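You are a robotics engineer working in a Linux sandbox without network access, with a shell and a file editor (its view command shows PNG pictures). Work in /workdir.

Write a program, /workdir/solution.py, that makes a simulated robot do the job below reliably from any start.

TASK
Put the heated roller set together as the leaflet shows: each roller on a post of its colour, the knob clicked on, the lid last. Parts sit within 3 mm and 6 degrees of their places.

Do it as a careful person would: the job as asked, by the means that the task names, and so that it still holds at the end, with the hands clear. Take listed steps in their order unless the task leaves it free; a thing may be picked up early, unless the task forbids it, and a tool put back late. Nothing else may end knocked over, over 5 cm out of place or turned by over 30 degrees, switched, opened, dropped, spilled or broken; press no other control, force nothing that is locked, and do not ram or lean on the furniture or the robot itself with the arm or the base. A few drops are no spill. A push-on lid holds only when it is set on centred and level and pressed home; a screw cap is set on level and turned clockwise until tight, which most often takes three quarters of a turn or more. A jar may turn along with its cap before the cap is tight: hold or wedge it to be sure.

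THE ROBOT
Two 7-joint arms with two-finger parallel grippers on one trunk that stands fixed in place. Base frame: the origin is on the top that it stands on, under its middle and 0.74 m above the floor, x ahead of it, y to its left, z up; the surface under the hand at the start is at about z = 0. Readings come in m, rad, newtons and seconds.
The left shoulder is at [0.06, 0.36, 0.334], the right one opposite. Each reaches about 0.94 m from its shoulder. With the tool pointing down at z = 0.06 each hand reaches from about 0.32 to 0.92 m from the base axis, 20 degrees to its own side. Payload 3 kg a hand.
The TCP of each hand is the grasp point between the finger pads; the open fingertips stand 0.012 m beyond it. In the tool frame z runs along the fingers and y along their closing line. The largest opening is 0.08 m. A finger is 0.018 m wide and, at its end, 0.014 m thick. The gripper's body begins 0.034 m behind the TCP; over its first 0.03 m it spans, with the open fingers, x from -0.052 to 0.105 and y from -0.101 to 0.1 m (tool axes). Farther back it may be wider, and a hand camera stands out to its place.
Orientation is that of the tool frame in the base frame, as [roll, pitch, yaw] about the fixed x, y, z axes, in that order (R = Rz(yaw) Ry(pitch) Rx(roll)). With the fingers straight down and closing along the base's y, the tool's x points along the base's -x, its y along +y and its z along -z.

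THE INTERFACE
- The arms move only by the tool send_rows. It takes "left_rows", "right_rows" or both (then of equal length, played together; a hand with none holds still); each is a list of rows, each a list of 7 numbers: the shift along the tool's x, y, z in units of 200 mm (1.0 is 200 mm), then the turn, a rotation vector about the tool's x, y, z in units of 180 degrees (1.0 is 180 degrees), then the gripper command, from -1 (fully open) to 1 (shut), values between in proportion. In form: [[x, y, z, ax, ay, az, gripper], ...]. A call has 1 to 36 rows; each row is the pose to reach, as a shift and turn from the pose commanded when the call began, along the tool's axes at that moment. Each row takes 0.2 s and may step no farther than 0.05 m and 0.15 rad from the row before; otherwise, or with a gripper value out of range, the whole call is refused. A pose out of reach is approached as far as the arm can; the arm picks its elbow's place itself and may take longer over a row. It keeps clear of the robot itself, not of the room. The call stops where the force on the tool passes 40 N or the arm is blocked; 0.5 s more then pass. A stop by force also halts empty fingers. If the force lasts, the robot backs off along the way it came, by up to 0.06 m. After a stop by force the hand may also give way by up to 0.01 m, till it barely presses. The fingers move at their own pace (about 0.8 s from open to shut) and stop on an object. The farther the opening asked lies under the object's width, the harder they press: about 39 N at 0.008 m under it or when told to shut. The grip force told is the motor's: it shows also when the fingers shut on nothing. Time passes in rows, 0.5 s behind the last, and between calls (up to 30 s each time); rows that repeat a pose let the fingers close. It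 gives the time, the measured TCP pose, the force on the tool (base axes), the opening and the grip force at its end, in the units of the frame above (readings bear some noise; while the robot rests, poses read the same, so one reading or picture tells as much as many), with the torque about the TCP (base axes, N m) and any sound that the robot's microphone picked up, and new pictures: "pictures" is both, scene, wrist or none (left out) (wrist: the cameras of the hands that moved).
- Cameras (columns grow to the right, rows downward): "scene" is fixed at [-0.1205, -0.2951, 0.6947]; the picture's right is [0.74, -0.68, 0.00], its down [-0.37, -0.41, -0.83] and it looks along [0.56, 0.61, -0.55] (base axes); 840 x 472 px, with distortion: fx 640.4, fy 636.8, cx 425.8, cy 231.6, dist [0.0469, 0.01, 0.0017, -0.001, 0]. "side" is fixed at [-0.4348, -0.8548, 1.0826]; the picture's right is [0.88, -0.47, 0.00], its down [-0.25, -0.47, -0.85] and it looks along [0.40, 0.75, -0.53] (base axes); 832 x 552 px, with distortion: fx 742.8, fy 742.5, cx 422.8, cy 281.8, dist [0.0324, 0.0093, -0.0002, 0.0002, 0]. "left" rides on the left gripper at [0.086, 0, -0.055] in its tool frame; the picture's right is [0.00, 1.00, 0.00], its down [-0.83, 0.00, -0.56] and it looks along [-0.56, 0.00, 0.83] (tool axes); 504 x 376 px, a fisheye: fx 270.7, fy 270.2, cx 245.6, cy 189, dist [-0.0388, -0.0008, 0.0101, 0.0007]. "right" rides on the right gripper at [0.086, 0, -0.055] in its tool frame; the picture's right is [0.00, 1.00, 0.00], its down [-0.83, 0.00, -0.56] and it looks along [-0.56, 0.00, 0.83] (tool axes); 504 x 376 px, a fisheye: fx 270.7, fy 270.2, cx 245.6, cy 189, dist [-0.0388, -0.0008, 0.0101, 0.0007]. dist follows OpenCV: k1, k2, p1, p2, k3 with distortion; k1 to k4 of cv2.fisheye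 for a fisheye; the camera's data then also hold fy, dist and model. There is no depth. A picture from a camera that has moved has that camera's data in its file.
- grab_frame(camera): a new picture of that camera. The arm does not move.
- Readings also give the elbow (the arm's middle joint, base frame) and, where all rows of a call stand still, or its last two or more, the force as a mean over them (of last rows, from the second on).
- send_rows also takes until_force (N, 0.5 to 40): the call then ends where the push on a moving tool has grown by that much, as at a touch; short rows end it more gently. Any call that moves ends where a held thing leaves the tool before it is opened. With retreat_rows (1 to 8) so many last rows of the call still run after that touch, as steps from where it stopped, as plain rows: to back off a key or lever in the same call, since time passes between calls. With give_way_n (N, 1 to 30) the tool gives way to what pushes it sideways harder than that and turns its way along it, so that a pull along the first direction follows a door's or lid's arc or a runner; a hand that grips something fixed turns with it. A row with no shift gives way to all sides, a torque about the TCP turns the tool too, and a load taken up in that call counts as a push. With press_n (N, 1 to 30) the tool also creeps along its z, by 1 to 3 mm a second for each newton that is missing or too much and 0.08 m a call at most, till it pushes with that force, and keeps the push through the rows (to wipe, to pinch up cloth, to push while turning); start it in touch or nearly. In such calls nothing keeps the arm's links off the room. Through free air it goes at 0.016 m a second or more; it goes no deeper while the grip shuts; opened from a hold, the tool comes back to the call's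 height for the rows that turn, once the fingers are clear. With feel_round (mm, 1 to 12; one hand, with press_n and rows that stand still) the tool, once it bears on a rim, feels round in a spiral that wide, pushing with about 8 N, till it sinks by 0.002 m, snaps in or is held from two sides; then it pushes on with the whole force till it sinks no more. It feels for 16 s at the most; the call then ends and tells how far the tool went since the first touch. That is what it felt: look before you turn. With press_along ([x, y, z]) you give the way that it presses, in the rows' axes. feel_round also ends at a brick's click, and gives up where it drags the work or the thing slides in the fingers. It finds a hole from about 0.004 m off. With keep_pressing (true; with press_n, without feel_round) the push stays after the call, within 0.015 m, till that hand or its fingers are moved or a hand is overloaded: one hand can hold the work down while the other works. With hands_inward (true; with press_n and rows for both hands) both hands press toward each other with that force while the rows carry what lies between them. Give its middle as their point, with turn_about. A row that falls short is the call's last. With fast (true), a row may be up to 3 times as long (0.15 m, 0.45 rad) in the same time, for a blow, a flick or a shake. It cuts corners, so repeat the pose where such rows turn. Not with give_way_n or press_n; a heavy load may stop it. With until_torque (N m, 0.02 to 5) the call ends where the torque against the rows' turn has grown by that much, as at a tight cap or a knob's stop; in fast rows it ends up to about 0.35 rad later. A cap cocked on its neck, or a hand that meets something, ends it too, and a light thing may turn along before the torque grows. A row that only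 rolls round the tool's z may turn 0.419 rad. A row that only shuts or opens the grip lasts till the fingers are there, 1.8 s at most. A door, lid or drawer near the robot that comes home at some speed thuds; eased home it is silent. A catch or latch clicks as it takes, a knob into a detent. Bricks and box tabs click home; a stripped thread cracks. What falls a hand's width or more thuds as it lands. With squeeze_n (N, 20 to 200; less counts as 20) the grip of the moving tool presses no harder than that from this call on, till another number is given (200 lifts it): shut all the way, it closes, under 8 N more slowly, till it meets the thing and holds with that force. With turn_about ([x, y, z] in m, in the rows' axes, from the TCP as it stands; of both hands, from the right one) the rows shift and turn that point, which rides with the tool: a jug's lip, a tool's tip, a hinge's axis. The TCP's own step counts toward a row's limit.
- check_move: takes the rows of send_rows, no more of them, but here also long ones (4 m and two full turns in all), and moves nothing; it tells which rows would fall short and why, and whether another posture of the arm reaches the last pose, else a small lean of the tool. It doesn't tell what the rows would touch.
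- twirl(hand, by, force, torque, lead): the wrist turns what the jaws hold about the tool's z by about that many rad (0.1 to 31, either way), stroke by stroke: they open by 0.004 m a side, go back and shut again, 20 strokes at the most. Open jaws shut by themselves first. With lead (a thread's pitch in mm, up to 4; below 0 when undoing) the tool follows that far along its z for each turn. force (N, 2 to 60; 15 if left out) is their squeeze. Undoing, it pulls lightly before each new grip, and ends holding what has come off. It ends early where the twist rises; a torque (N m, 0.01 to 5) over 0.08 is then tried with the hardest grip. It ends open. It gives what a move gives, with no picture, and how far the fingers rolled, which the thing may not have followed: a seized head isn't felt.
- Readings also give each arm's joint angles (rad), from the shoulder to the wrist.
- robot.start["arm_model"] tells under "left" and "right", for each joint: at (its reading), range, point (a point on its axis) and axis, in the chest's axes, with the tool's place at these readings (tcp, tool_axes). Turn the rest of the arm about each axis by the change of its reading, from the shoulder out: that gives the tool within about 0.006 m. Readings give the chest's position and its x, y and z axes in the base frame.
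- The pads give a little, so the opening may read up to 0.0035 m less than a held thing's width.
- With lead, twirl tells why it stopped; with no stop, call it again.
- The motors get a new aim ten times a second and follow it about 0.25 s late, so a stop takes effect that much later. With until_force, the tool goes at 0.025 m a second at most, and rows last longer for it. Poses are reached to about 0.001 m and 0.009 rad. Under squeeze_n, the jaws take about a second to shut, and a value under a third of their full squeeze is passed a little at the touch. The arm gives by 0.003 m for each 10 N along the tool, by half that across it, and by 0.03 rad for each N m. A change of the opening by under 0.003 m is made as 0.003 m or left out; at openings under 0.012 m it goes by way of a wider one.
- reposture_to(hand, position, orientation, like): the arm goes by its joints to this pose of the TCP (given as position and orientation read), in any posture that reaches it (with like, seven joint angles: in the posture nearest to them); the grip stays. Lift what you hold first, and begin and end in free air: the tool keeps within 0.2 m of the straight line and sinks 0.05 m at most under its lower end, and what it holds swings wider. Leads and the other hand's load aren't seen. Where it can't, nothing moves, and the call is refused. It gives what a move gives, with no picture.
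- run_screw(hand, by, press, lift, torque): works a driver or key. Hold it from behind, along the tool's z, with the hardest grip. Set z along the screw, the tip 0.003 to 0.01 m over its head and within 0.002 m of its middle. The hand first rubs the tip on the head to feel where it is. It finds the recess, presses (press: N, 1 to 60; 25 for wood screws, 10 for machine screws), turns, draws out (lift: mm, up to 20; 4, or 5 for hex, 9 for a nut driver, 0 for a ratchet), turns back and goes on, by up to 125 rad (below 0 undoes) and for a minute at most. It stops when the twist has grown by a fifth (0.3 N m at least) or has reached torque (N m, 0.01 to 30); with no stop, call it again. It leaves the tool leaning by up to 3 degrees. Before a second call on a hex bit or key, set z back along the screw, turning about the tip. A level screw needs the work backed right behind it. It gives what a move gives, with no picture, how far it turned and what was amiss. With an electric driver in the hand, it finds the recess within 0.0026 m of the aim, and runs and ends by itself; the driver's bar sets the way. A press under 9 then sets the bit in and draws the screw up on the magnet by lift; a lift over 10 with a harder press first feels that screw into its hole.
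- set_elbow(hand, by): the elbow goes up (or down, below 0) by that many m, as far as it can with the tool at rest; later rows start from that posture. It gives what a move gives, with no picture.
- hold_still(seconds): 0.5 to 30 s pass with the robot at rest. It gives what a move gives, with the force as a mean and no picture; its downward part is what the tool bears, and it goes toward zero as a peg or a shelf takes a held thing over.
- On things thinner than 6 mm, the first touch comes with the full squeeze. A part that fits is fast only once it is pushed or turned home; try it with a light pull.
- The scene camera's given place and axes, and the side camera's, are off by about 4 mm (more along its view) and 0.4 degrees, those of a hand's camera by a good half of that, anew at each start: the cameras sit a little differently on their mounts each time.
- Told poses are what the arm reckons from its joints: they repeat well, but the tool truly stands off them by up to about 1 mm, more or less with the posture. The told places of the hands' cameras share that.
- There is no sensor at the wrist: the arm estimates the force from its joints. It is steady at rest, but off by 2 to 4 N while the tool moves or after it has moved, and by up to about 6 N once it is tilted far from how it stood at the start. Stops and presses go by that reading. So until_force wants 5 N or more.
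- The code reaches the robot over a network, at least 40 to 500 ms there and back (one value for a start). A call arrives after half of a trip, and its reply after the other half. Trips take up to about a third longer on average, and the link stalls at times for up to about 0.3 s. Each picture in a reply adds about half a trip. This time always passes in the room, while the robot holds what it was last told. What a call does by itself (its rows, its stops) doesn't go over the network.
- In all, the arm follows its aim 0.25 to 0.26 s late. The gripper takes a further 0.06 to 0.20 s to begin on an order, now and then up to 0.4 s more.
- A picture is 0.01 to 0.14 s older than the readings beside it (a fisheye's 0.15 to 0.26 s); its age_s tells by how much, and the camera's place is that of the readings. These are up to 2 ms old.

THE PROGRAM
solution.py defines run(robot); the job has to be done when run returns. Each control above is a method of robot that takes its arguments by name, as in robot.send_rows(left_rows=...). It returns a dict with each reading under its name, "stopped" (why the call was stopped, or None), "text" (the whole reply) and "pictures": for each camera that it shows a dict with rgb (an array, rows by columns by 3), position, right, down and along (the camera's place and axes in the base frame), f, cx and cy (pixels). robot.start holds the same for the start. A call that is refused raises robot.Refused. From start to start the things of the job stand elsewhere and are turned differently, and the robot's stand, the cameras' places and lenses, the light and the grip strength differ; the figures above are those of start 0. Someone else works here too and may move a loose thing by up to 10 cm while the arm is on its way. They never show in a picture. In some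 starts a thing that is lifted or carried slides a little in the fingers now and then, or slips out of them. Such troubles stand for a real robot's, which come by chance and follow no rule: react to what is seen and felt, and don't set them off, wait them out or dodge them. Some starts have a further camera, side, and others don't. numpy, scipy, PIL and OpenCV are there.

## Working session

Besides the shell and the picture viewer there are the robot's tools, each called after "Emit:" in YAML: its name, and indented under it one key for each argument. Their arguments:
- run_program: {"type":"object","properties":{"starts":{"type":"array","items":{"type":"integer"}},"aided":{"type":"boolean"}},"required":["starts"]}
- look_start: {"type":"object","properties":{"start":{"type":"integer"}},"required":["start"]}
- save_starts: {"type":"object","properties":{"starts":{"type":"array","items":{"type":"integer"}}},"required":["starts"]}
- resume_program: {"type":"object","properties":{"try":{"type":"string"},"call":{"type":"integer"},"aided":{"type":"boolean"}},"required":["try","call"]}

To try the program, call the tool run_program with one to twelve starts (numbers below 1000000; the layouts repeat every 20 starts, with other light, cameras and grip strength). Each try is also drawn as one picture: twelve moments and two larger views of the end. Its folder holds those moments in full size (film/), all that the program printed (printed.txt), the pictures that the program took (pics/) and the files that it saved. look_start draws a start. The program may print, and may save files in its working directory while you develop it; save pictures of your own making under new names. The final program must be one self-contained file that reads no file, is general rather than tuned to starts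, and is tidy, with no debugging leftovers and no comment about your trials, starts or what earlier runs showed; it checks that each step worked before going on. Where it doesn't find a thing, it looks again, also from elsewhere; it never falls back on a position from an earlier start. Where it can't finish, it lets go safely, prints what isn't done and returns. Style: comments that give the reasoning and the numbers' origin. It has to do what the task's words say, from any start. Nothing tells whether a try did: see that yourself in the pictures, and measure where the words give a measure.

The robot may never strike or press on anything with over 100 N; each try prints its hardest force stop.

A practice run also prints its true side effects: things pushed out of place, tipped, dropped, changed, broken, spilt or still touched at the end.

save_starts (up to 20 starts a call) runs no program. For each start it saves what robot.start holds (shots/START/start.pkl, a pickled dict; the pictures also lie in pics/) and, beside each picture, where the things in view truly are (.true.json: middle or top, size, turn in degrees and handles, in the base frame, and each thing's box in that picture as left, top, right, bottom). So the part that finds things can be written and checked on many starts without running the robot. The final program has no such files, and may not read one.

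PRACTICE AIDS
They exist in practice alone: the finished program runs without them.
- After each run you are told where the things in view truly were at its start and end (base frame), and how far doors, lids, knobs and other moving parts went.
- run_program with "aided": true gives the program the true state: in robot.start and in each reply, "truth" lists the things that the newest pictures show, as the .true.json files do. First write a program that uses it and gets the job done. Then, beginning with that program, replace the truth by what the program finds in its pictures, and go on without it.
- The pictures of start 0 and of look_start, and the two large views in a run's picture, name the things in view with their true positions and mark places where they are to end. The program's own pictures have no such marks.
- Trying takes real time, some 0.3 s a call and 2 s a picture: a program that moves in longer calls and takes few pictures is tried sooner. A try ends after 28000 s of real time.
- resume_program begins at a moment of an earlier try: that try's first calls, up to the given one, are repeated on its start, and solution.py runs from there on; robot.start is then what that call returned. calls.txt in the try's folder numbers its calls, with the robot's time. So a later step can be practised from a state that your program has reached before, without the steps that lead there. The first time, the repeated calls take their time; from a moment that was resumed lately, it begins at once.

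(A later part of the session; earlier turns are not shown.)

```bash
cd /workdir && cat src/c_vision.py
```

```text
# ------------------------------------------------------------------ seeing

def ramp(value, start, end):
    return np.clip((value - start) / (end - start), 0, 1)


# Each look turns a pixel into a number that drops by about 1 at the thing's outline.
# L is log brightness, a = log(red/green), b = log(blue/green), so shade and exposure
# leave a and b alone. The ramps lie between the measured colours of the thing and of
# what surrounds it, with room for a colour cast of 0.1. Brown, grey and white are too
# near their surroundings for that and go by contrast alone.
LOOKS = {
    "purple": lambda L, a, b: ramp(a + b, .2, .6) * ramp(b, .1, .35),
    "teal": lambda L, a, b: ramp(a, -.12, -.5),
    "orange": lambda L, a, b: ramp(a, .2, .42) * ramp(a - b, .5, .9),
    "pink": lambda L, a, b: ramp(a + b, -.05, .2) * ramp(b, .35, .2) * ramp(a, .55, .4),
    "red": lambda L, a, b: ramp(a, .2, .7),
    "brown": lambda L, a, b: 2.5 * np.clip(np.minimum(a, -b), -.05, .4) - .7 * L,
    "grey": lambda L, a, b: -2 * np.clip(a - b, .05, .5) - .9 * L,
    "white": lambda L, a, b: -4 * np.clip(a - b, .05, .6) + 1.8 * L,
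    "light": lambda L, a, b: 1.8 * L,
    "dark": lambda L, a, b: -1.8 * L,
    "tint": lambda L, a, b: a - b,
    "any": lambda L, a, b: np.dstack([1.5 * L, 1.5 * a, 1.2 * b]),
}
GLOSSY = ("brown",)    # these mirror what is round them, so any change of colour may be their edge


class View:
    """A picture of the hand's fisheye, with the hand as it stood."""

    def __init__(self, picture, tool, width, mount):
        self.T = tool @ mount
        self.focal = np.array([picture["f"], picture["fy"]])
        self.middle = np.array([picture["cx"], picture["cy"]])
        self.dist = picture["dist"]
        self.tool = tool
        self.fingers = [(solid, tool) for solid in finger_solids(width)]
        self.rgb = cv2.GaussianBlur(np.float32(picture["rgb"]), (0, 0), 0.6)
        self.maps = {}

    @property
    def eye(self):
        return self.T[:3, 3]

    def map(self, look):
        if look not in self.maps:
            r, g, b = np.log(self.rgb + 6).transpose(2, 0, 1)    # 6 tames the grain in the dark
            self.maps[look] = LOOKS[look]((r + g + b) / 3, r - g, b - g)
        return self.maps[look]

    def project(self, points):
        q = moved(inverse(self.T), points)
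        angle = np.arctan2(length(q[..., :2]), q[..., 2])
        radius = angle * np.polyval([*self.dist[::-1], 1], angle ** 2)
        return unit(q[..., :2]) * radius[..., None] * self.focal + self.middle

    def shows(self, points):
        """Inside the picture, the lens's circle (56 deg) and the gripper's edge (66 deg)."""
        rays, pixels = unit(points - self.eye), self.project(points)
        inside = (pixels > 5) & (pixels < np.array(self.rgb.shape[1::-1]) - 6)
        return (inside.all(-1) & (rays @ self.T[:3, 2] > np.cos(56 * DEG))
                & (rays @ self.tool[:3, 2] > np.cos(66 * DEG)))

    def hidden(self, points, pieces, look, margin):
        """Points that lie behind one of the pieces, or before one of the given look."""
        hidden = np.zeros(len(points), bool)
        if not pieces or not len(points):
            return hidden
        rays = unit(points - self.eye)
        centres = np.array([moved(T, solid.centre) for solid, T in pieces]) - self.eye
        radii = np.array([solid.radius for solid, _ in pieces]) + 2 * MM
        near = (centres @ rays.T).max(1) ** 2 > length(centres) ** 2 - radii ** 2
        for solid, T in itertools.compress(pieces, near):
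            behind = (1 - solid.entry(T, self.eye, points, margin)) * length(points - self.eye)
            hidden |= behind > (-np.inf if solid.look == look else 3 * MM)
        return hidden

    def sample(self, look, points, pieces):
        """The look's values at a grid of points, and where neither fingers nor pieces cover them."""
        free = np.ones(self.rgb.shape[:2], np.uint8)
        for solid, T in self.fingers + pieces:
            outline = self.project(self.outline(solid, T)[0])
            if len(outline):
                cv2.fillPoly(free, [np.int32(outline.round())], 0)
        pixels = np.float32(self.project(points))
        free = cv2.remap(cv2.erode(free, np.ones((5, 5))), pixels, None, cv2.INTER_NEAREST)
        return cv2.remap(self.map(look), pixels, None, cv2.INTER_LINEAR), free * self.shows(points)

    def outline(self, solid, T):
        """Points about 3 pixels apart along a solid's outline, and the outward normals."""
        corners = moved(T, solid.corners)
        q = moved(inverse(self.T), corners)
        if q[:, 2].min() < 0.01:
            return np.zeros((0, 3)), np.zeros((0, 3))
        order = cv2.convexHull(np.float32(q[:, :2] / q[:, 2:]), returnPoints=False).ravel()
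        loop = corners[np.r_[order, order[0]]]
        run = np.r_[0, np.cumsum(length(np.diff(unit(loop - self.eye), axis=0)))]
        at = np.linspace(0, run[-1], int(run[-1] * self.focal[0] / 3) + 4, endpoint=False)
        points = np.stack([np.interp(at, run, loop[:, k]) for k in range(3)], 1)
        sides = np.diff(loop, axis=0)[np.searchsorted(run, at, "right") - 1]
        return points, unit(np.cross(sides, points - self.eye))

    def edges(self, thing, others, reach):
        """Look for the thing's edges within reach pixels of its visible outline.
        Gives the outline's points, the pixels that a metre's shift of each is worth,
        and how many pixels farther out the edge lies (nan where there is none)."""
        pieces = self.fingers + [piece for other in others for piece in other.pieces]
        found = [np.zeros((0, 7))]
        for solid, T in thing.pieces:
            if not solid.look:
                continue
            points, normals = self.outline(solid, T)
            keep = self.shows(points)
            own = [piece for piece in thing.pieces if piece[0] is not solid]
            keep[keep] = ~self.hidden(points[keep], own, solid.look, 0.1 * MM)
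            keep[keep] = ~self.hidden(points[keep], pieces, solid.look, 1 * MM)
            if keep.any():
                points, normals = points[keep], normals[keep]
                pixel = (length(points - self.eye) / self.focal[0])[:, None]
                offsets = self.search(points, normals * pixel, solid.look, reach)
                found.append(np.c_[points, normals / pixel, offsets])
        found = np.vstack(found)
        return found[:, :3], found[:, 3:6], found[:, 6]

    def search(self, points, steps, look, reach):
        offsets = np.arange(-reach - 3, reach + 3.1, 0.5)
        start = self.project(points)
        grid = np.float32(start[:, None] + offsets[:, None] * (self.project(points + steps) - start)[:, None])
        values = cv2.remap(self.map("any" if look in GLOSSY else look), grid, None, cv2.INTER_LINEAR,
                           borderMode=cv2.BORDER_REPLICATE)
        k = np.arange(6, len(offsets) - 6)
        drop = sum(values[:, k - j] - values[:, k + j] for j in (2, 3, 4)) / 3
        if look in GLOSSY:
            drop = np.minimum(length(drop), 0.6 + 0.2 * length(drop))
        best = np.argmax(drop * np.exp(-(offsets[k] / (1.5 * reach)) ** 2), 1)
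        rows = np.arange(len(points))
        # Blur mixes the plain colours linearly, so the edge is where the mix is half and half.
        colours = cv2.remap(self.rgb, grid, None, cv2.INTER_LINEAR)[rows[:, None], k[best, None] + np.arange(-5, 6)]
        outer = colours[:, -2:].mean(1, keepdims=True)
        span = colours[:, :2].mean(1, keepdims=True) - outer
        share = np.clip(((colours - outer) * span).sum(-1) / ((span ** 2).sum(-1) + 1e-6), -0.1, 1.1)
        return np.where(drop[rows, best] > 0.25, offsets[k[best]] - 2.75 + share.sum(1) / 2, np.nan)


def lever(T, points, gains):
    """Pixels gained per twist of the frame T."""
    return np.c_[gains @ T[:3, :3], np.cross(points - T[:3, 3], gains) @ T[:3, :3]]


def fit(thing, views, others, frame, doubt, reaches=(7, 4, 3, 2), mount=None):
    """Move the thing until its outline lies on the edges in the views. It is expected
    within spread (3 shifts, 3 turns) of where it is, in the given frame. With mount, the
    spread of the camera's place on the hand, that place is fitted along.
    Gives the share of the outline that lies on edges, and its length in points."""
    start, cameras = inverse(frame) @ thing.T, [view.T for view in views]
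    weight = np.diag(np.r_[doubt, np.full(6, 1e-9) if mount is None else mount] ** -2.0)
    state = np.zeros(12)
    for reach in reaches:
        rows, offsets = [], []
        for view in views:
            points, gains, found = view.edges(thing, others, reach)
            rows.append(np.c_[lever(frame @ twist(state[:6]), points, gains), -lever(view.T, points, gains)])
            offsets.append(found)
        rows, offsets = np.vstack(rows), np.concatenate(offsets)
        seen, good = len(offsets), np.isfinite(offsets)
        rows, offsets, step = rows[good], offsets[good], np.zeros(12)
        for _ in range(5):
            # Stray edges fade out (Cauchy); neighbours err alike, so each counts as 1.5 pixels off.
            trust = rows.T / (1 + ((offsets - rows @ step) / (0.35 * reach)) ** 2) / 1.5 ** 2
            step = np.linalg.solve(trust @ rows + weight, trust @ offsets - weight @ state)
        state += step
        thing.T = frame @ twist(state[:6]) @ start
        for view, camera in zip(views, cameras):
            view.T = camera @ twist(state[6:])
    return np.sum(np.abs(offsets - rows @ step) < 1.3) / max(seen, 1), seen


CELL = 3 * MM    # of the map on which things are sought; it covers what the left arm reaches ahead
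CELLS = np.dstack(np.meshgrid(np.arange(0.08, 0.75, CELL), np.arange(-0.2, 1.0, CELL), indexing="ij"))


def likely_places(kind, rest, views, floor, known, count):
    """Where the thing may lie in that rest pose on the floor (heights over CELLS). The views are
    laid over each other at its height, where it stands out as a patch of its own shape."""
    pieces = [piece for thing in known for piece in thing.pieces if piece[0].look]
    size = int(length(moved(rest, kind.corners)[:, :2]).max() / CELL) + 5
    yaws = np.linspace(0, 2 * np.pi, 1 if kind.round and rest[2, 2] ** 2 > 0.9 else 2 * size, endpoint=False)
    scores = np.zeros((len(yaws), *floor.shape), np.float32)
    for look in {solid.look for solid in kind.solids} - {None}:
        shapes = [moved(rest, solid.corners) for solid in kind.solids if solid.look == look]
        points = np.dstack([CELLS, floor + np.vstack(shapes)[:, 2].mean()])
        total, weight = np.zeros((2, *floor.shape), np.float32)
        for view in views:
            values, free = view.sample(look, points, pieces)
            around = [cv2.blur(np.float32(layer), (41, 41)) for layer in (values * free, free)]
            total += free * (values - around[0] / (around[1] + 1e-6))    # exposures differ
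            weight += free
        for score, yaw in zip(scores, yaws):
            patch = np.zeros((2 * size + 1,) * 2, np.float32)
            for shape in shapes:
                outline = np.int32(((shape @ turn(z=yaw).T)[:, 1::-1] / CELL + size).round())
                cv2.fillConvexPoly(patch, cv2.convexHull(outline), 1)
            ring = cv2.dilate(patch, np.ones((7, 7))) - patch
            score += cv2.filter2D(total / (weight + 0.5), -1, patch / patch.sum() - ring / ring.sum())
    best = scores.max(0)
    peaks = np.argwhere((best == cv2.dilate(best, np.ones((9, 9)))) & (best > 0.1))
    peaks = sorted(map(tuple, peaks), key=lambda cell: -best[cell])[:count]
    return [pose((*CELLS[cell], floor[cell]), turn(z=yaws[scores[:, cell[0], cell[1]].argmax()])) for cell in peaks]
```

```bash
cd /workdir && cat src/d_plan.py src/e_arm.py
```

```text
# ------------------------------------------------------------------ planning

APPROACH_GAP = 10 * MM    # the fingers come down this much wider than the part
RELEASE_GAP = 5 * MM      # and leave it with this much, to stay off its neighbours


class Relief:
    """The height of some solids as a map. The hand goes straight down and up, so the way to
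    a pose is free if the hand stands above the map there."""

    CORNER, SHAPE, STEP = np.array([-0.15, -0.35]), (700, 1000), 1.5 * MM

    def __init__(self, pieces):
        heights, sky = np.zeros(self.SHAPE, np.float32), np.array([0.4, 0.4, 1000])
        for solid, T in pieces:
            cells = np.array(self.cells(moved(T, solid.corners)))
            window = tuple(slice(low, high + 1) for low, high in zip(cells.min(1), cells.max(1)))
            xy = np.dstack(np.mgrid[window]) * self.STEP + self.CORNER
            tops = (1 - solid.entry(T, sky, np.dstack([xy, 0 * xy[..., 0]]), 0)) * sky[2]
            heights[window] = np.maximum(heights[window], tops)
        self.widened = {0: heights}

    def cells(self, points):
        cells = np.clip((points[..., :2] - self.CORNER) / self.STEP + 0.5, 0, np.subtract(self.SHAPE, 1))
        return cells[..., 0].astype(int), cells[..., 1].astype(int)

    def heights(self, points, margin=0):
        """The greatest height within margin of each point."""
        if margin not in self.widened:
            size = 2 * round(margin / self.STEP) + 1
            self.widened[margin] = cv2.dilate(self.widened[0], cv2.getStructuringElement(cv2.MORPH_ELLIPSE, (size, size)))
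        return self.widened[margin][self.cells(points)]

    def room(self, poses, points, margin):
        """How far a body made of these points could sink from each of the poses."""
        rooms = [np.zeros(0)]
        for k in range(0, len(poses), 300):
            some = np.array(poses[k:k + 300])
            places = points @ some[:, :3, :3].transpose(0, 2, 1) + some[:, None, :3, 3]
            rooms.append((places[..., 2] - self.heights(places, margin)).min(1))
        return np.concatenate(rooms)


def wrist_of(tools):
    """The wrist lies 0.207 m behind the TCP and 0.088 m aside, toward the shoulder (arm model)."""
    along = tools[..., :3, 2]
    point = tools[..., :3, 3] - 0.207 * along
    toward = SHOULDER - point
    return point + 0.088 * unit(toward - along * (toward * along).sum(-1, keepdims=True))


def slack(tools):
    """How far the wrist is from where the elbow is folded shut or stretched (elbow's range)."""
    distance = length(wrist_of(tools) - SHOULDER)
    return np.minimum(distance - 0.222, 0.68 - distance)


def bearings(tools):
    """The direction from the shoulder, and the hand's turn from it as the last joint makes it."""
    out = tools[..., :3, 3] - SHOULDER
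    azimuth = np.arctan2(out[..., 1], out[..., 0])
    yaw = np.arctan2(-tools[..., 0, 1], tools[..., 1, 1])
    return azimuth, (yaw - azimuth + 225 * DEG) % (360 * DEG) - 225 * DEG


def arc(start, end):
    """Tool poses round the shoulder, bulging out where the arm would fold up on the way."""
    def polar(T):
        azimuth, spin = bearings(T)
        lean = twist_of(pose(axes=hand_axes(azimuth + spin, 0).T @ T[:3, :3]))[3:]
        return np.r_[azimuth, spin, length((T[:3, 3] - SHOULDER)[:2]), T[2, 3], lean]

    a, b = polar(start), polar(end)
    change = np.abs((b - a) * (1, 0.5, 3, 0, 1, 1, 1)).max()
    poses = []
    for share in np.linspace(0, 1, min(int(change / 0.1) + 2, 13))[1:-1]:
        azimuth, spin, radius, z, *lean = a + share * (b - a)
        out = np.array([np.cos(azimuth), np.sin(azimuth), 0])
        T = pose(SHOULDER * (1, 1, 0) + radius * out + z * UP, hand_axes(azimuth + spin, 0) @ turn(*lean))
        while slack(T) < 0.04 * np.sin(np.pi * share) * min(change, 1) and radius < 0.5:
            T, radius = shifted(T, *(3 * MM * out)), radius + 3 * MM
        poses.append(T)
    return poses + [end]


def flight(start, end, relief, points, lowest):
    """Straight up from start and across to over end, as low as clears everything."""
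    height = max(start[2, 3], end[2, 3])
    for _ in range(2):    # the arc changes with its height
        start, end = (shifted(T, z=height - T[2, 3]) for T in (start, end))
        poses = [start] + arc(start, end)
        dense = [T for a, b in zip(poses, poses[1:]) for T in line(a, b, 10 * MM)]
        bottom = min((points @ T[2, :3]).min() for T in poses) + height
        height += max(0, 10 * MM - relief.room([start] + dense, points, 12 * MM).min(), lowest - bottom)
    return [shifted(T, z=height - T[2, 3]) for T in poses]


def line(start, end, step):
    """Poses from start to end, at most step or 0.12 rad apart (a row may turn 0.15 rad)."""
    way = twist_of(inverse(start) @ end)
    count = int(max(length(way[:3]) / step, length(way[3:]) / 0.12)) + 1
    return [start @ twist(way * k / count) for k in range(1, count + 1)]


def grip_costs(kind, places, relief, gap, barred):
    """For each place of a part and each grip, how awkward the hand stands; inf if it can't."""
    tools = np.array(places)[:, None] @ kind.grips
    lean, spin = np.arccos(np.clip(-tools[..., 2, 2], -1, 1)), bearings(tools)[1]
    costs = (lean / (25 * DEG)) ** 2 + ((spin + 15 * DEG) / (100 * DEG)) ** 2
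    # The fingers pass the part only if they are level. The last joint turns from -209 to 119 degrees.
    fine = (lean < 62 * DEG) & (np.abs(tools[..., 2, 1]) < 0.3) & (np.abs(spin + 45 * DEG) < 150 * DEG)
    tools, costs = tools[fine], costs[fine]
    reach = np.min([slack(tools + pose((0, 0, z), 0)) for z in np.arange(0, 0.17, 0.04)], axis=0)
    costs += 2 * ramp(reach, 0.025, 0)
    costs[(reach < 0) | (wrist_of(tools)[:, 2] < 0.17)] = np.inf    # the forearm stays over the set
    for T in barred:
        costs[np.abs((tools - T) * (1, 1, 1, 10)).max((1, 2)) < 0.25] = np.inf
    widths = np.broadcast_to(kind.widths, fine.shape)[fine]
    for width in np.unique(widths):
        hand = hand_points(width + gap)
        for margin, least, fee in ((3 * MM, 1.5 * MM, np.inf), (4.5 * MM, 3 * MM, 2), (9 * MM, 4 * MM, 1)):
            todo = np.flatnonzero((widths == width) & np.isfinite(costs))
            costs[todo[relief.room(tools[todo], hand, margin) < least]] += fee
    table = np.full(fine.shape, np.inf)
    table[fine] = costs
    return table


class Move:
    """Take a part by a grip, seen as its twin, and bring it to a place."""

    def __init__(self, cost, part, twin, grip, place, final):
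        self.cost, self.part, self.place, self.final = cost, part, place, final
        self.grip = twin @ part.kind.grips[grip]
        self.width = part.kind.widths[grip]
        self.place = place @ inverse(twin)


def plan(part, seat, relief, spots, barred):
    """The best first move toward the seat: straight there if one grip suits both ends, else to
    one of the spots in the open, in a pose from which the part can go on (set upright, say)."""
    kind = part.kind
    twins = kind.twins if kind.round else kind.twins[:1]    # the other grips are listed from both sides
    here = grip_costs(kind, [part.T @ twin for twin in twins], relief, APPROACH_GAP, barred) + kind.costs

    def best(places, costs, final):
        totals = here.min(0) + costs
        place, grip = np.unravel_index(totals.argmin(), totals.shape)
        if np.isfinite(totals[place, grip]):
            return Move(totals[place, grip], part, twins[here[:, grip].argmin()], grip, places[place], final)

    places = [seat @ twin for twin in kind.twins]
    finish = grip_costs(kind, places, relief, RELEASE_GAP, barred)
    move = best(places, finish, True)
    for rests in (kind.rests[:1], kind.rests):
        if move or np.isinf(here).all() or not spots:
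            break
        places = [pose(spot, turn(z=yaw * DEG)) @ rest for spot in spots for yaw in range(0, 360, 30) for rest in rests]
        table = grip_costs(kind, places, relief, APPROACH_GAP, barred)
        table[relief.room(places, kind.points, 12 * MM) < -1 * MM] = np.inf
        onward = finish
        for _ in range(2):    # a part that lies upside down takes two stops
            onward = table + (table + kind.costs + onward.min(0)).min(1, keepdims=True) + 10
            move = move or best(places, onward, False)
    return move


# ------------------------------------------------------------------ moving

class Arm:
    """Rows count from the commanded pose. They are worked out from the measured one, so a
    second, short move to the same pose takes out the servo's error."""

    def __init__(self, robot, side):
        self.robot, self.side = robot, side
        self.opening = 0.08
        self.holding = None    # the width of what is in the fingers
        self.heard = ""
        self.read(robot.start)

    def read(self, reply):
        self.reply = reply
        axes = Rotation.from_euler("xyz", reply[self.side + "_orientation"]).as_matrix()
        self.tool = pose(reply[self.side + "_position"], axes)
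        self.width = reply[self.side + "_width"]
        self.heard += reply["text"].partition("heard")[2]

    def rows(self, poses):
        ways = [twist_of(inverse(self.tool) @ T) for T in poses]
        grip = float(np.clip(1 - self.opening / 0.04, -1, 1))
        return {self.side + "_rows": [[*(way[:3] / 0.2).tolist(), *(way[3:] / np.pi).tolist(), grip] for way in ways]}

    def send(self, poses, **options):
        """Play some poses. Tells whether a touch ended them."""
        self.read(self.robot.send_rows(**self.rows(poses), **options))
        stopped = self.reply["stopped"]
        if self.holding and ("left the tool" in (stopped or "") or self.width < self.holding - 5 * MM):
            self.holding = None
            raise Trouble("the part slipped out of the fingers")
        if stopped and "until_force" not in options:
            raise Trouble(stopped)
        miss = twist_of(inverse(self.tool) @ poses[-1])
        if not stopped and (length(miss[:3]) > 10 * MM or length(miss[3:]) > 5 * DEG):
            raise Trouble("the arm fell short")
        return bool(stopped)

    def follow(self, poses, step=30 * MM, **options):
        """Pass through the poses, in calls that stay under half a turn."""
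        for _ in range(20):
            steps = [(k, T) for k, ends in enumerate(zip([self.tool] + poses, poses)) for T in line(*ends, step)]
            most = 36 if options else 24
            touched = self.send([T for _, T in steps[:most]], **options)
            if touched or len(steps) <= most:
                return touched
            poses = poses[steps[most][0]:]
        raise Trouble("the arm doesn't arrive")

    def go(self, target, step=20 * MM):
        self.follow([target], step)

    def feel(self, target, force, step):
        """Go until something pushes back. Short steps make a soft touch."""
        return self.follow([target], step, until_force=force)

    def grip(self, opening):
        self.opening, self.holding = opening, None
        self.send([self.tool])

    def picture(self):
        """The fisheye's picture is up to 0.26 s old, so rest before it is taken."""
        self.send([self.tool], pictures="wrist")
        return self.reply["pictures"][self.side]

    def reaches(self, poses):
        return "every row is in reach" in self.robot.check_move(**self.rows(poses))["text"]

    @property
    def twisted(self):
        """The arm picks its elbow as it goes; the two roll joints can wind up toward their limits."""
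        joints = self.reply[self.side + "_joint angles"]
        return max(abs(joints[2]), abs(joints[4])) > 0.9

    def untwist(self):
        """Take the posture with both roll joints straight, where the tool stands."""
        azimuth = float(bearings(self.tool)[0])
        self.read(self.robot.reposture_to(
            hand=self.side, position=self.tool[:3, 3].tolist(),
            orientation=Rotation.from_matrix(self.tool[:3, :3]).as_euler("xyz").tolist(),
            like=[-azimuth, -0.5, 0, 2.75, 0, 0.85, 0]))
```

```bash
cd /workdir && cat src/f_job.py; cat dev/hooks.py; cat dev/looks.py
```

```text
# ------------------------------------------------------------------ the job

def lookout(azimuth, radius, spin, lean, z=0.26):
    """A pose of the hand round the shoulder, in degrees and m."""
    out = np.array([np.cos(azimuth * DEG), np.sin(azimuth * DEG), 0])
    return pose(SHOULDER * (1, 1, 0) + radius * out + z * UP, hand_axes((azimuth + spin) * DEG, lean * DEG))


# The first sweep sees all that the arm works on from two sides; the others are for what it misses.
SWEEPS = [[lookout(azimuth, 0.35, 0, 30) for azimuth in (50, 20, -10, -40)],
          [lookout(azimuth, 0.44, 0, 10, 0.24) for azimuth in (-50, -15, 20, 55)],
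          [lookout(azimuth, 0.36, spin, 10, 0.22) for azimuth, spin in ((40, -90), (0, -90), (-35, -90), (-35, 90), (5, 90))]]
HOME = lookout(15, 0.35, -15, 15, 0.25)

# How far off a pose may be: a part that was seen before, one that is only guessed, and one in
# the fingers (tool axes; the pads fix y and two turns, and a slide goes along z or about y).
SEEN = spread((2, 2, 0.7), (0.3, 0.3, 4))
GUESSED = spread((8, 8, 4), (0.3, 0.3, 25))
HELD = spread((1.5, 0.7, 3), (0.5, 2.5, 0.7))

# Shifts in mm to try when a part stops short of its seat, in rounds with a look before each.
# The seats have about 1 mm of play.
SEARCH = [[(0, 0)] + [(r * np.cos(a), r * np.sin(a)) for a in np.array(angles) * DEG]
          for r, angles in ((1.0, (90, 270, 0, 180)), (1.7, (45, 225, 135, 315)), (2.6, range(0, 360, 45)))]


def board_under(base, low, high):
    plank = Solid(box((low[0], high[0]), (low[1], high[1]), (-60, -BASE_HEIGHT / MM)))
    return Thing(Kind("board", [plank]), base.T)


class Job:
    def __init__(self, robot):
        self.robot = robot
        self.arm = Arm(robot, "left")
        # The camera's told place and the tool's disagree by a millimetre or so, differently as the
        # hand turns. So the camera is reckoned from the tool, by a mount that is calibrated later.
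        camera = robot.start["pictures"]["left"]
        axes = Rotation.from_matrix(np.transpose([camera[name] for name in ("right", "down", "along")]))
        self.mount = inverse(self.arm.tool) @ pose(camera["position"], axes.as_matrix())
        self.base = None
        self.board = None
        self.fixed = []           # base, leaflet and tabs
        self.parts = []
        self.spots = []           # bare places to set a part down on
        self.barred = []          # tool poses that the arm turned out not to reach
        self.load = None          # the part in the fingers, and its pose in them
        self.clicked = False

    # -------------------------------------------------------------- what is where

    def others(self, part):
        return [thing for thing in self.fixed + self.parts if thing is not part]

    def relief(self, without=None):
        things = self.others(without) + ([self.board] if self.board else [])
        return Relief([piece for thing in things for piece in thing.pieces])

    def in_seat(self, part, seat):
        """Within the task's 3 mm and 6 degrees."""
        for twin in part.kind.twins:
            off = twist_of(inverse(self.base.T @ seat) @ part.T @ twin)
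            turned = length(off[3:5] if part.kind.round else off[3:])
            if length(off[:3]) < 3 * MM and turned < 6 * DEG:
                return part.kind is not KNOB or self.clicked
        return False

    def left_to_do(self):
        """The empty seats in the leaflet's order, and the loose parts."""
        seats, loose = [], list(self.parts)
        for kind, seat in SEATS:
            seated = [part for part in loose if part.kind is kind and self.base and self.in_seat(part, seat)]
            if seated:
                loose.remove(seated[0])
            else:
                seats.append((kind, seat))
        return seats, loose

    def look(self):
        return View(self.arm.picture(), self.arm.tool, self.arm.width, self.mount)

    def look_from(self, T):
        self.fly(T)
        self.arm.go(T)
        return self.look()

    def match(self, thing, views, doubt):
        """Fit a thing where it lies. Gives its support, about 1 for a good match, and how many
        points of its outline were in view."""
        share, seen = fit(thing, views, self.others(thing), pose(thing.centre), doubt)
        return share / thing.kind.shown, seen

    def find_base(self):
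        """Find the base by its coloured rings, and calibrate the camera's mount on them."""
        views = []
        for sweep in SWEEPS:
            views += [self.look_from(T) for T in sweep]
            floor = np.full(CELLS.shape[:2], BASE_HEIGHT + 10 * MM)    # on the table or on a board
            bases = [Thing(BASE, T) for T in likely_places(BASE, np.eye(4), views, floor, [], 3)]
            supports = [fit(base, views, [], base.T, spread((10, 10, 10), (0.1, 0.1, 5)), (8, 6, 4, 3))[0] for base in bases]
            if bases and max(supports) > 0.45:
                break
        else:
            raise Trouble("the base isn't to be seen")
        self.base = base = bases[np.argmax(supports)]
        self.fixed = [base]
        # Seen from opposite sides, the mount's error (given as about 2 mm and 0.25 degrees) shows.
        over = base.T[:3, 3] + (0.02, 0, 0.13)
        views += [self.look_from(pose(over + (0, y, 0), hand_axes(yaw * DEG, lean * DEG)))
                  for y, yaw, lean in ((-0.03, -90, 0), (0, 0, 25), (0.05, 90, 10))]
        share, _ = fit(base, views, [], base.T, spread((5, 5, 3), (0.1, 0.1, 2)), (7, 5, 4, 3, 2, 2),
                       mount=spread((3, 3, 3), (0.3, 0.3, 0.3)))
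        if share < 0.6:
            raise Trouble("the base isn't as the leaflet shows it")
        self.mount = inverse(views[0].tool) @ views[0].T
        self.fixed.append(Thing(LEAFLET, base.T))
        self.board = board_under(base, (-900, -900), (900, 900))    # until the parts show its size
        return views

    def lay_out(self, views):
        """Note what the parts stand on, and bare spots on it and beside it."""
        corners = np.vstack([moved(inverse(self.base.T) @ part.T, part.kind.corners) for part in self.parts + [self.base]])
        self.board = board_under(self.base, corners.min(0) / MM - 25, corners.max(0) / MM + 25)    # its margin
        self.fixed += [Thing(TAB, part.T) for part in self.parts if part.kind is CLIP]
        relief = Relief(self.board.pieces)
        patch = np.dstack(np.meshgrid(*[np.linspace(-0.04, 0.04, 27)] * 2, [0])).reshape(27, 27, 3)
        for azimuth, radius in itertools.product(range(-60, 61, 8), (0.36, 0.42, 0.48)):
            spot = lookout(azimuth, radius, 0, 0, 0)[:3, 3]
            under = relief.heights(spot + patch)
            if np.ptp(under) > 3 * MM:
                continue
            # Beside the board the camera has to show a bare table: no colour varies there.
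            samples = (view.sample("tint", spot + patch, []) for view in views)
            if under.min() > 3 * MM or any(free.all() and values.std() < 0.04 for values, free in samples):
                self.spots.append(spot + under.mean() * UP)

    def roomiest_spots(self, relief):
        def clutter(spot):
            return sum(relief.heights(spot, margin) - spot[2] for margin in (0.03, 0.06, 0.12))

        free = [spot for spot in self.spots if relief.heights(spot, 0.03) < spot[2] + 3 * MM]
        return sorted(free, key=lambda spot: clutter(spot) + 0.2 * length(spot - self.base.centre))[:6:2]

    def guesses(self, kind, views, floor, count):
        yield from (self.base.T @ seat for other, seat in self.left_to_do()[0] if other is kind)
        for rest in kind.rests:
            for place in likely_places(kind, rest, views, floor, self.fixed + self.parts, count):
                for yaw in (0,) if kind.round and rest[2, 2] ** 2 > 0.9 else (0, 45, 90, 135, 180):
                    yield place @ pose(axes=turn(z=yaw * DEG)) @ rest

    def find_parts(self, views):
        """Check the known parts against the views and look for the others. Tells whether all are found."""
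        floor = Relief([self.board.pieces[0], self.base.pieces[0]]).heights(CELLS)
        doubtful = []
        for part in list(self.parts):
            support, seen = self.match(part, views, SEEN)
            if support < 0.8 and seen > 20:
                doubtful.append((support + 0.1, part))
        self.parts = [part for part in self.parts if all(part is not other for _, other in doubtful)]
        for kind in (PURPLE, TEAL, ORANGE, TIN, LID, CLIP, KNOB):    # the plainest to see come first
            missing = sum(other is kind for other, _ in SEATS) - sum(part.kind is kind for part in self.parts)
            found = [(support, part) for support, part in doubtful if part.kind is kind]
            for T in self.guesses(kind, views, floor, missing + 3) if missing else []:
                part = Thing(kind, T)
                support, seen = self.match(part, views, GUESSED)
                found.append((support * seen / (seen + 10) - 0.1 * (T[2, 2] < 0.9), part))
            for support, part in sorted(found, key=lambda pair: -pair[0]):
                if missing and support > 0.55 and all(length(part.centre - other.centre) > 0.02 for other in self.parts):
                    self.parts.append(part)
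                    missing -= 1
        return len(self.parts) == len(SEATS)

    def survey(self, views=(), least=1):
        """Look over the table, from more sides while something is missing."""
        views = list(views)
        for count, sweep in enumerate(SWEEPS, 1):
            if count > 1 or not views:
                ordered = min(sweep, sweep[::-1], key=lambda poses: length(poses[0][:3, 3] - self.arm.tool[:3, 3]))
                views += [self.look_from(T) for T in ordered]
            if count >= least and self.find_parts(views):
                break

    # -------------------------------------------------------------- handling

    def body(self, width):
        """Points on the hand and on what it holds, in the tool's frame."""
        points = hand_points(width)
        return np.vstack([points, moved(self.load[1], self.load[0].kind.points)]) if self.load else points

    def fly(self, target):
        """Go up and across to over the target. The empty hand also stays over the tallest
        roller, wherever someone may have put it."""
        arm = self.arm
        relief = self.relief(self.load and self.load[0])
        poses = flight(arm.tool, target, relief, self.body(arm.width), 0 if self.load else 0.09)
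        if poses[0][2, 3] > arm.tool[2, 3] + 3 * MM:
            arm.go(poses[0])
        arm.follow(poses[1:])

    def untwist(self):
        self.fly(HOME)
        self.arm.go(HOME)
        self.arm.untwist()

    def in_reach(self, move):
        """Ask the arm about the whole move before it begins."""
        pick, put = move.part.T @ move.grip, move.place @ move.grip
        for again in (False, True):
            if again or self.arm.twisted:
                self.untwist()
            ways = [[shifted(a, z=0.17 - a[2, 3]), *arc(*(shifted(T, z=0.17 - T[2, 3]) for T in (a, b))), b]
                    for a, b in ((self.arm.tool, pick), (pick, put))]
            if self.arm.reaches(ways[0] + ways[1]):
                return True
        self.barred.append(put if self.arm.reaches(ways[0]) else pick)
        return False

    def pick(self, move):
        arm, part = self.arm, move.part
        aim = part.T @ move.grip
        self.fly(aim)
        arm.opening = move.width + APPROACH_GAP
        bottom = moved(aim, hand_points(arm.opening))[:, 2].min()
        arm.go(shifted(aim, z=max(35 * MM, 0.09 - bottom)))
        view = self.look()
        for other in self.left_to_do()[1]:
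            if length(other.centre - part.centre) < 0.16:
                before = other.T
                support, seen = self.match(other, [view], SEEN)
                if support < 0.5 and (seen > 40 or other is part):
                    raise Trouble(f"a {other.kind.name} isn't where it was")
                if other is not part:
                    other.T = before
        aim = part.T @ move.grip
        arm.go(shifted(aim, z=arm.tool[2, 3] - aim[2, 3]))
        if arm.feel(aim, 8, 5 * MM) and arm.tool[2, 3] > aim[2, 3] + 3 * MM:
            raise Trouble(f"the hand met something beside the {part.kind.name}")
        arm.grip(0)
        if abs(arm.width - move.width + 1 * MM) > 3 * MM:
            raise Trouble(f"the fingers didn't close on the {part.kind.name}")
        arm.holding = arm.width
        # The pads centre and square the part; the rest of the hand's error stays in the grip.
        off = twist_of(inverse(arm.tool) @ aim) * (1, 0, 1, 0, 1, 0)
        self.load = (part, twist(off) @ inverse(move.grip))

    def aim_at(self, place, final):
        """Look at the held part and at the base in one picture, so that the camera's errors
        drop out. Gives the tool's pose with the part at its place."""
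        part, held = self.load
        view = self.look()
        part.T = self.arm.tool @ held
        share, _ = fit(part, [view], self.others(part), self.arm.tool, HELD)
        if share > 0.4 * part.kind.shown:
            self.load = (part, inverse(self.arm.tool) @ part.T)
        if final and part.kind is not LID:
            base = Thing(BASE, self.base.T)
            share, _ = fit(base, [view], self.parts, pose(place[:3, 3]), spread((1, 1, 0.3), (0.05, 0.05, 0.1)), (4, 3, 2))
            if share > 0.5:
                place = base.T @ inverse(self.base.T) @ place
        return place @ inverse(self.load[1])

    def hover(self, place):
        """Bring the held part to just over whatever stands in its place."""
        part, held = self.load
        depth = -self.relief(part).room([place], part.kind.points, 3 * MM)[0]
        self.arm.go(shifted(place @ inverse(held), z=max(depth, 0) + 6 * MM))

    def seat(self, place):
        """Feel the held part home, shifting it a little where it stops short."""
        arm = self.arm
        arm.heard = ""
        for shifts in SEARCH:
            self.hover(place)
            goal = self.aim_at(place, True)
            for x, y in np.multiply(shifts, MM):
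                arm.go(shifted(goal, x, y, arm.tool[2, 3] - goal[2, 3]))
                for force in (6, 12):
                    arm.feel(shifted(goal, x, y, -5 * MM), force, 2 * MM)
                    if arm.tool[2, 3] < goal[2, 3] + 2.7 * MM:
                        if self.load[0].kind is not KNOB or self.click():
                            return
                        break
                arm.go(shifted(arm.tool, z=4 * MM))
        raise Trouble(f"the {self.load[0].kind.name} doesn't go home")

    def click(self):
        """Press the knob harder and harder until it is heard to snap on."""
        for force in (15, 25, 33, 40):
            if "snap" not in self.arm.heard:
                self.arm.feel(shifted(self.arm.tool, z=-16 * MM), force, 1 * MM)    # the arm gives 3 mm per 10 N
        self.clicked = "snap" in self.arm.heard
        return self.clicked

    def set_down(self, place):
        self.hover(place)
        goal = self.aim_at(place, False)
        self.arm.go(shifted(goal, z=self.arm.tool[2, 3] - goal[2, 3]))
        if not self.arm.feel(shifted(goal, z=-18 * MM), 6, 2 * MM):    # the table is 12 mm under the board
            self.spots = [spot for spot in self.spots if length(spot - place[:3, 3]) > 0.05]
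            raise Trouble("there is nothing to set the part on")

    def let_go(self):
        arm = self.arm
        arm.grip(arm.width + 1 * MM + RELEASE_GAP)
        self.load = None
        arm.go(shifted(arm.tool, z=40 * MM), 10 * MM)

    def carry_out(self, move):
        part = move.part
        self.pick(move)
        self.fly(move.place @ inverse(self.load[1]))
        if move.final:
            self.seat(move.place)
            part.T = move.place
        else:
            self.set_down(move.place)
            part.T = self.arm.tool @ self.load[1]
        self.let_go()
        check = Thing(part.kind, part.T)
        share, _ = fit(check, [self.look()], self.others(part), pose(part.centre), SEEN)
        if share < 0.45 * part.kind.shown:
            raise Trouble(f"the {part.kind.name} didn't stay as it was put")

    def recover(self):
        """Get the hand empty and clear after a trouble."""
        arm = self.arm
        if self.load and arm.holding:
            part = self.load[0]
            self.park(part)
        elif self.load:
            self.parts.remove(self.load[0])
            self.load = None
        arm.grip(min(0.08, max(arm.width + RELEASE_GAP, arm.opening)))
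        arm.go(shifted(arm.tool, z=max(0.2 - arm.tool[2, 3], 0)))

    def park(self, part):
        """Stand the held part on a bare spot."""
        held, relief = self.load[1], self.relief(part)
        rest = max(part.kind.rests, key=lambda rest: rest[2, :3] @ (self.arm.tool @ held)[2, :3])
        places = [pose(spot, turn(z=yaw * DEG)) @ rest for spot in self.roomiest_spots(relief) for yaw in range(0, 360, 30)]
        grip = np.abs(part.kind.grips - inverse(held)).sum((1, 2)).argmin()
        place = places[grip_costs(part.kind, places, relief, RELEASE_GAP, self.barred)[:, grip].argmin()]
        self.fly(place @ inverse(held))
        self.set_down(place)
        part.T = self.arm.tool @ self.load[1]
        self.let_go()

    # -------------------------------------------------------------- the order of work

    def next_move(self, kind, seat, loose):
        for _ in range(8):
            moves = []
            for staged in (False, True):
                for part in loose:
                    if part.kind is kind:
                        relief = self.relief(part)
                        moves.append(plan(part, self.base.T @ seat, relief, self.roomiest_spots(relief) if staged else [], self.barred))
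                if any(moves):
                    break
            else:
                raise Trouble(f"no {kind.name} can be gripped" if moves else f"a {kind.name} is missing")
            move = min(filter(None, moves), key=lambda move: move.cost)
            if self.in_reach(move):
                return move
        raise Trouble(f"no {kind.name} is in reach")

    def work(self):
        other = Arm(self.robot, "right")    # it waits on its own side
        other.go(pose((0.42, -0.40, max(other.tool[2, 3], 0.33)), DOWN), 40 * MM)
        views = self.find_base()
        self.survey(views)
        self.lay_out(views)
        checked, setbacks = False, 0
        for _ in range(3 * len(SEATS)):
            seats, loose = self.left_to_do()
            if not seats or setbacks > 5:
                return
            try:
                if seats[0][0] is LID and not checked:    # the last chance to see that all is in place
                    self.survey()
                    checked = True
                    continue
                move = self.next_move(*seats[0], loose)
                self.carry_out(move)
                setbacks *= not move.final
            except (Trouble, self.robot.Refused) as trouble:
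                print("Looking again:", trouble)
                setbacks += 1
                self.recover()
                self.survey(least=min(setbacks, len(SWEEPS)))


def run(robot):
    job = Job(robot)
    try:
        job.work()
        job.fly(HOME)
    except (Trouble, robot.Refused) as trouble:
        print("Stopped:", trouble)
    left = [kind.name for kind, _ in job.left_to_do()[0]]
    print("Not done: " + ", ".join(left) if left else "The set is together.")


# ---- development hooks (not part of the final program)
import builtins, pickle, time, traceback
LOG = open('log.txt', 'w')
def log(*a): builtins.print(*a, file=LOG, flush=True)
def print(*a): log('PRINT', *a); builtins.print(*a)
np.set_printoptions(precision=1, suppress=True, linewidth=200)
def tw(T): return twist_of(T) * ([1000] * 3 + [1 / DEG] * 3)
def wrap(cls, name, after=None, before=None):
    f = getattr(cls, name) if cls else globals()[name]
    def g(*a, **k):
        s = before(*a, **k) if before else None
        r = f(*a, **k)
        if after: after(r, s, *a, **k)
        return r
    setattr(cls, name, g) if cls else globals().__setitem__(name, g)
NCALL = [0]; JOB = []
class Proxy:
    def __init__(s, r): s._r = r; s.start = r.start; s.Refused = r.Refused
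    def __getattr__(s, n):
        f = getattr(s._r, n)
        def g(**k):
            NCALL[0] += 1; r = f(**k)
            if n == 'check_move' and 'every row is in reach' not in r['text']: log('CHECK', r['text'][:400])
            if n == 'reposture_to': log('REPOSTURE', r['left_joint angles'])
            return r
        return g
def _send(r, s, arm, poses, **o):
    e = arm.tool[:3, 3] - poses[-1][:3, 3]
    log('  #%d t%.0f n%d' % (NCALL[0], arm.reply['clock'], len(poses)), arm.tool[:3, 3] * 1000, 'err', e * 1000, 'w%.1f' % (arm.width * 1000), 'F', np.array(arm.reply[arm.side + '_contact_force']), o or '', 'STOP' if r else '', arm.reply['text'].partition('heard')[2][:40].strip())
wrap(Arm, 'send', _send)
def _look(v, s, job):
    v.n = NCALL[0]
    pickle.dump(dict(n=v.n, tool=v.tool, width=job.arm.width, mount=job.mount, fixed=[(t.kind.name, t.T) for t in job.fixed], parts=[(t.kind.name, t.T) for t in job.parts], load=job.load and (job.parts.index(job.load[0]), job.load[1]), stage=(['other'] + [f.name for f in traceback.extract_stack() if f.name in ('survey', 'find_base', 'pick', 'aim_at', 'carry_out')])[-1], T=None), open('looks.pkl', 'ab'))
wrap(Job, 'look', _look)
def _fit(r, T0, thing, views, others, frame, *a, **k):
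    names = [f.name for f in traceback.extract_stack()]
    if 'find_parts' not in names:
        log('    fit', thing.kind.name, '%.2f %d' % r, 'at', thing.T[:3, 3] * 1000, 'by', tw(inverse(frame) @ thing.T @ inverse(T0) @ frame))
wrap(None, 'fit', _fit, lambda thing, *a, **k: thing.T)
def _parts(r, t, job, views):
    log('PARTS', r, '%.1fs' % (time.process_time() - t), len(views))
    for p in job.parts:
        q = Thing(p.kind, p.T); sh, n = fit.__closure__[2].cell_contents(q, views, job.others(p), pose(p.centre), SEEN, (2,))
        log('   ', p.kind.name, p.centre * 1000, 'tilt %.0f yaw %.0f' % (np.arccos(np.clip(p.T[2, 2], -1, 1)) / DEG, np.arctan2(p.T[1, 0], p.T[0, 0]) / DEG), '%.2f %d' % (sh / p.kind.shown, n))
wrap(Job, 'find_parts', _parts, lambda *a: time.process_time())
def _lean(T): return 'yaw %.0f lean %.0f' % (sum(bearings(T)) / DEG, np.arctan2(T[2, 0] * -1, -T[2, 2]) / DEG * -1)
def _move(m, t, job, *a):
    log('MOVE', m.part.kind.name, m.part.centre * 1000, _lean(m.part.T @ m.grip), '->', moved(m.place, m.part.kind.centre) * 1000, _lean(m.place @ m.grip), 'final' if m.final else 'STAGE', 'cost %.1f w%.0f' % (m.cost, m.width * 1000), 'tcp', m.grip[:3, 3] * 1000, '%.1fs' % (time.process_time() - t))
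wrap(Job, 'next_move', _move, lambda *a: time.process_time())
wrap(Job, 'find_base', lambda r, s, job: log('BASE', tw(job.base.T), 'mount', tw(inverse(pose([.086,0,-.055],Rotation.from_matrix(np.array([[0,1,0],[-.8274,0,-.5617],[-.5617,0,.8274]]).T).as_matrix())) @ job.mount)))
wrap(Job, 'lay_out', lambda r, s, job, v: log('SPOTS', *[s * 1000 for s in job.spots]))
_run = run
def run(robot):
    t = time.time()
    try: _run(Proxy(robot))
    except Exception: log(traceback.format_exc()); builtins.print(traceback.format_exc()[-600:])
    log('END calls', NCALL[0], 'cpu %.0f real %.0f' % (time.process_time(), time.time() - t))
exec(open('/workdir/dev/off.py').read())
import pickle
def looks(run):
    out=[]
    with open('/workdir/runs/%s/looks.pkl'%run,'rb') as f:
        while True:
            try: out.append(pickle.load(f))
            except EOFError: break
    for d,n in zip(out,picnums(run)[1:]): d['pic']=n
    if run=='014_start31':
        M=CAMT@twist(np.array([-1.63,.22,1.54,.19,-.22,.02])*([MM]*3+[DEG]*3))
        for d in out: d['mount']=M
    return out
ALL={k.name:k for k in (PURPLE,TEAL,ORANGE,CLIP,KNOB,TIN,LID,BASE,LEAFLET,TAB)}
def scene(run,d):
    f='/workdir/runs/%s/pics/%03d_left.png'%(run,d['pic'])
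    p=json.load(open(f[:-4]+'.json')); p['rgb']=cv2.imread(f)[...,::-1].copy()
    v=View(p,d['tool'],d['width'],d['mount']); v.raw=p['rgb']
    fixed=[Thing(ALL[n],T) for n,T in d['fixed']]; parts=[Thing(ALL[n],T) for n,T in d['parts']]
    part=None
    if d['load']:
        part=parts[d['load'][0]]; part.T=d['tool']@d['load'][1]
    return v,fixed,parts,part
def tw(T): return twist_of(T) * ([1000] * 3 + [1 / DEG] * 3)
def survey_views(run,k=7):
    V=[scene(run,d)[0] for d in looks(run)[:k]]
    for v in V: v.T=v.tool@CAMT
    b=Thing(BASE,Tz(.4,.495,.052))
    r=fit(b,V,[],b.T,spread((5,5,3),(.1,.1,2)),(9,7,5,4,3,2,2),mount=spread((3,3,3),(.3,.3,.3)))
    return V,b
class R: start={'left_orientation':[3.14,0,3.14],'left_position':[.4,.4,.3],'left_width':.08,'text':'','pictures':{'left':dict(position=[0,0,0],right=[1,0,0],down=[0,1,0],along=[0,0,1])}}
def fresh_job(b):
    job=Job(R); job.base=b; job.fixed=[b,Thing(LEAFLET,b.T)]; job.board=board_under(b,(-900,-900),(900,900)); return job
```

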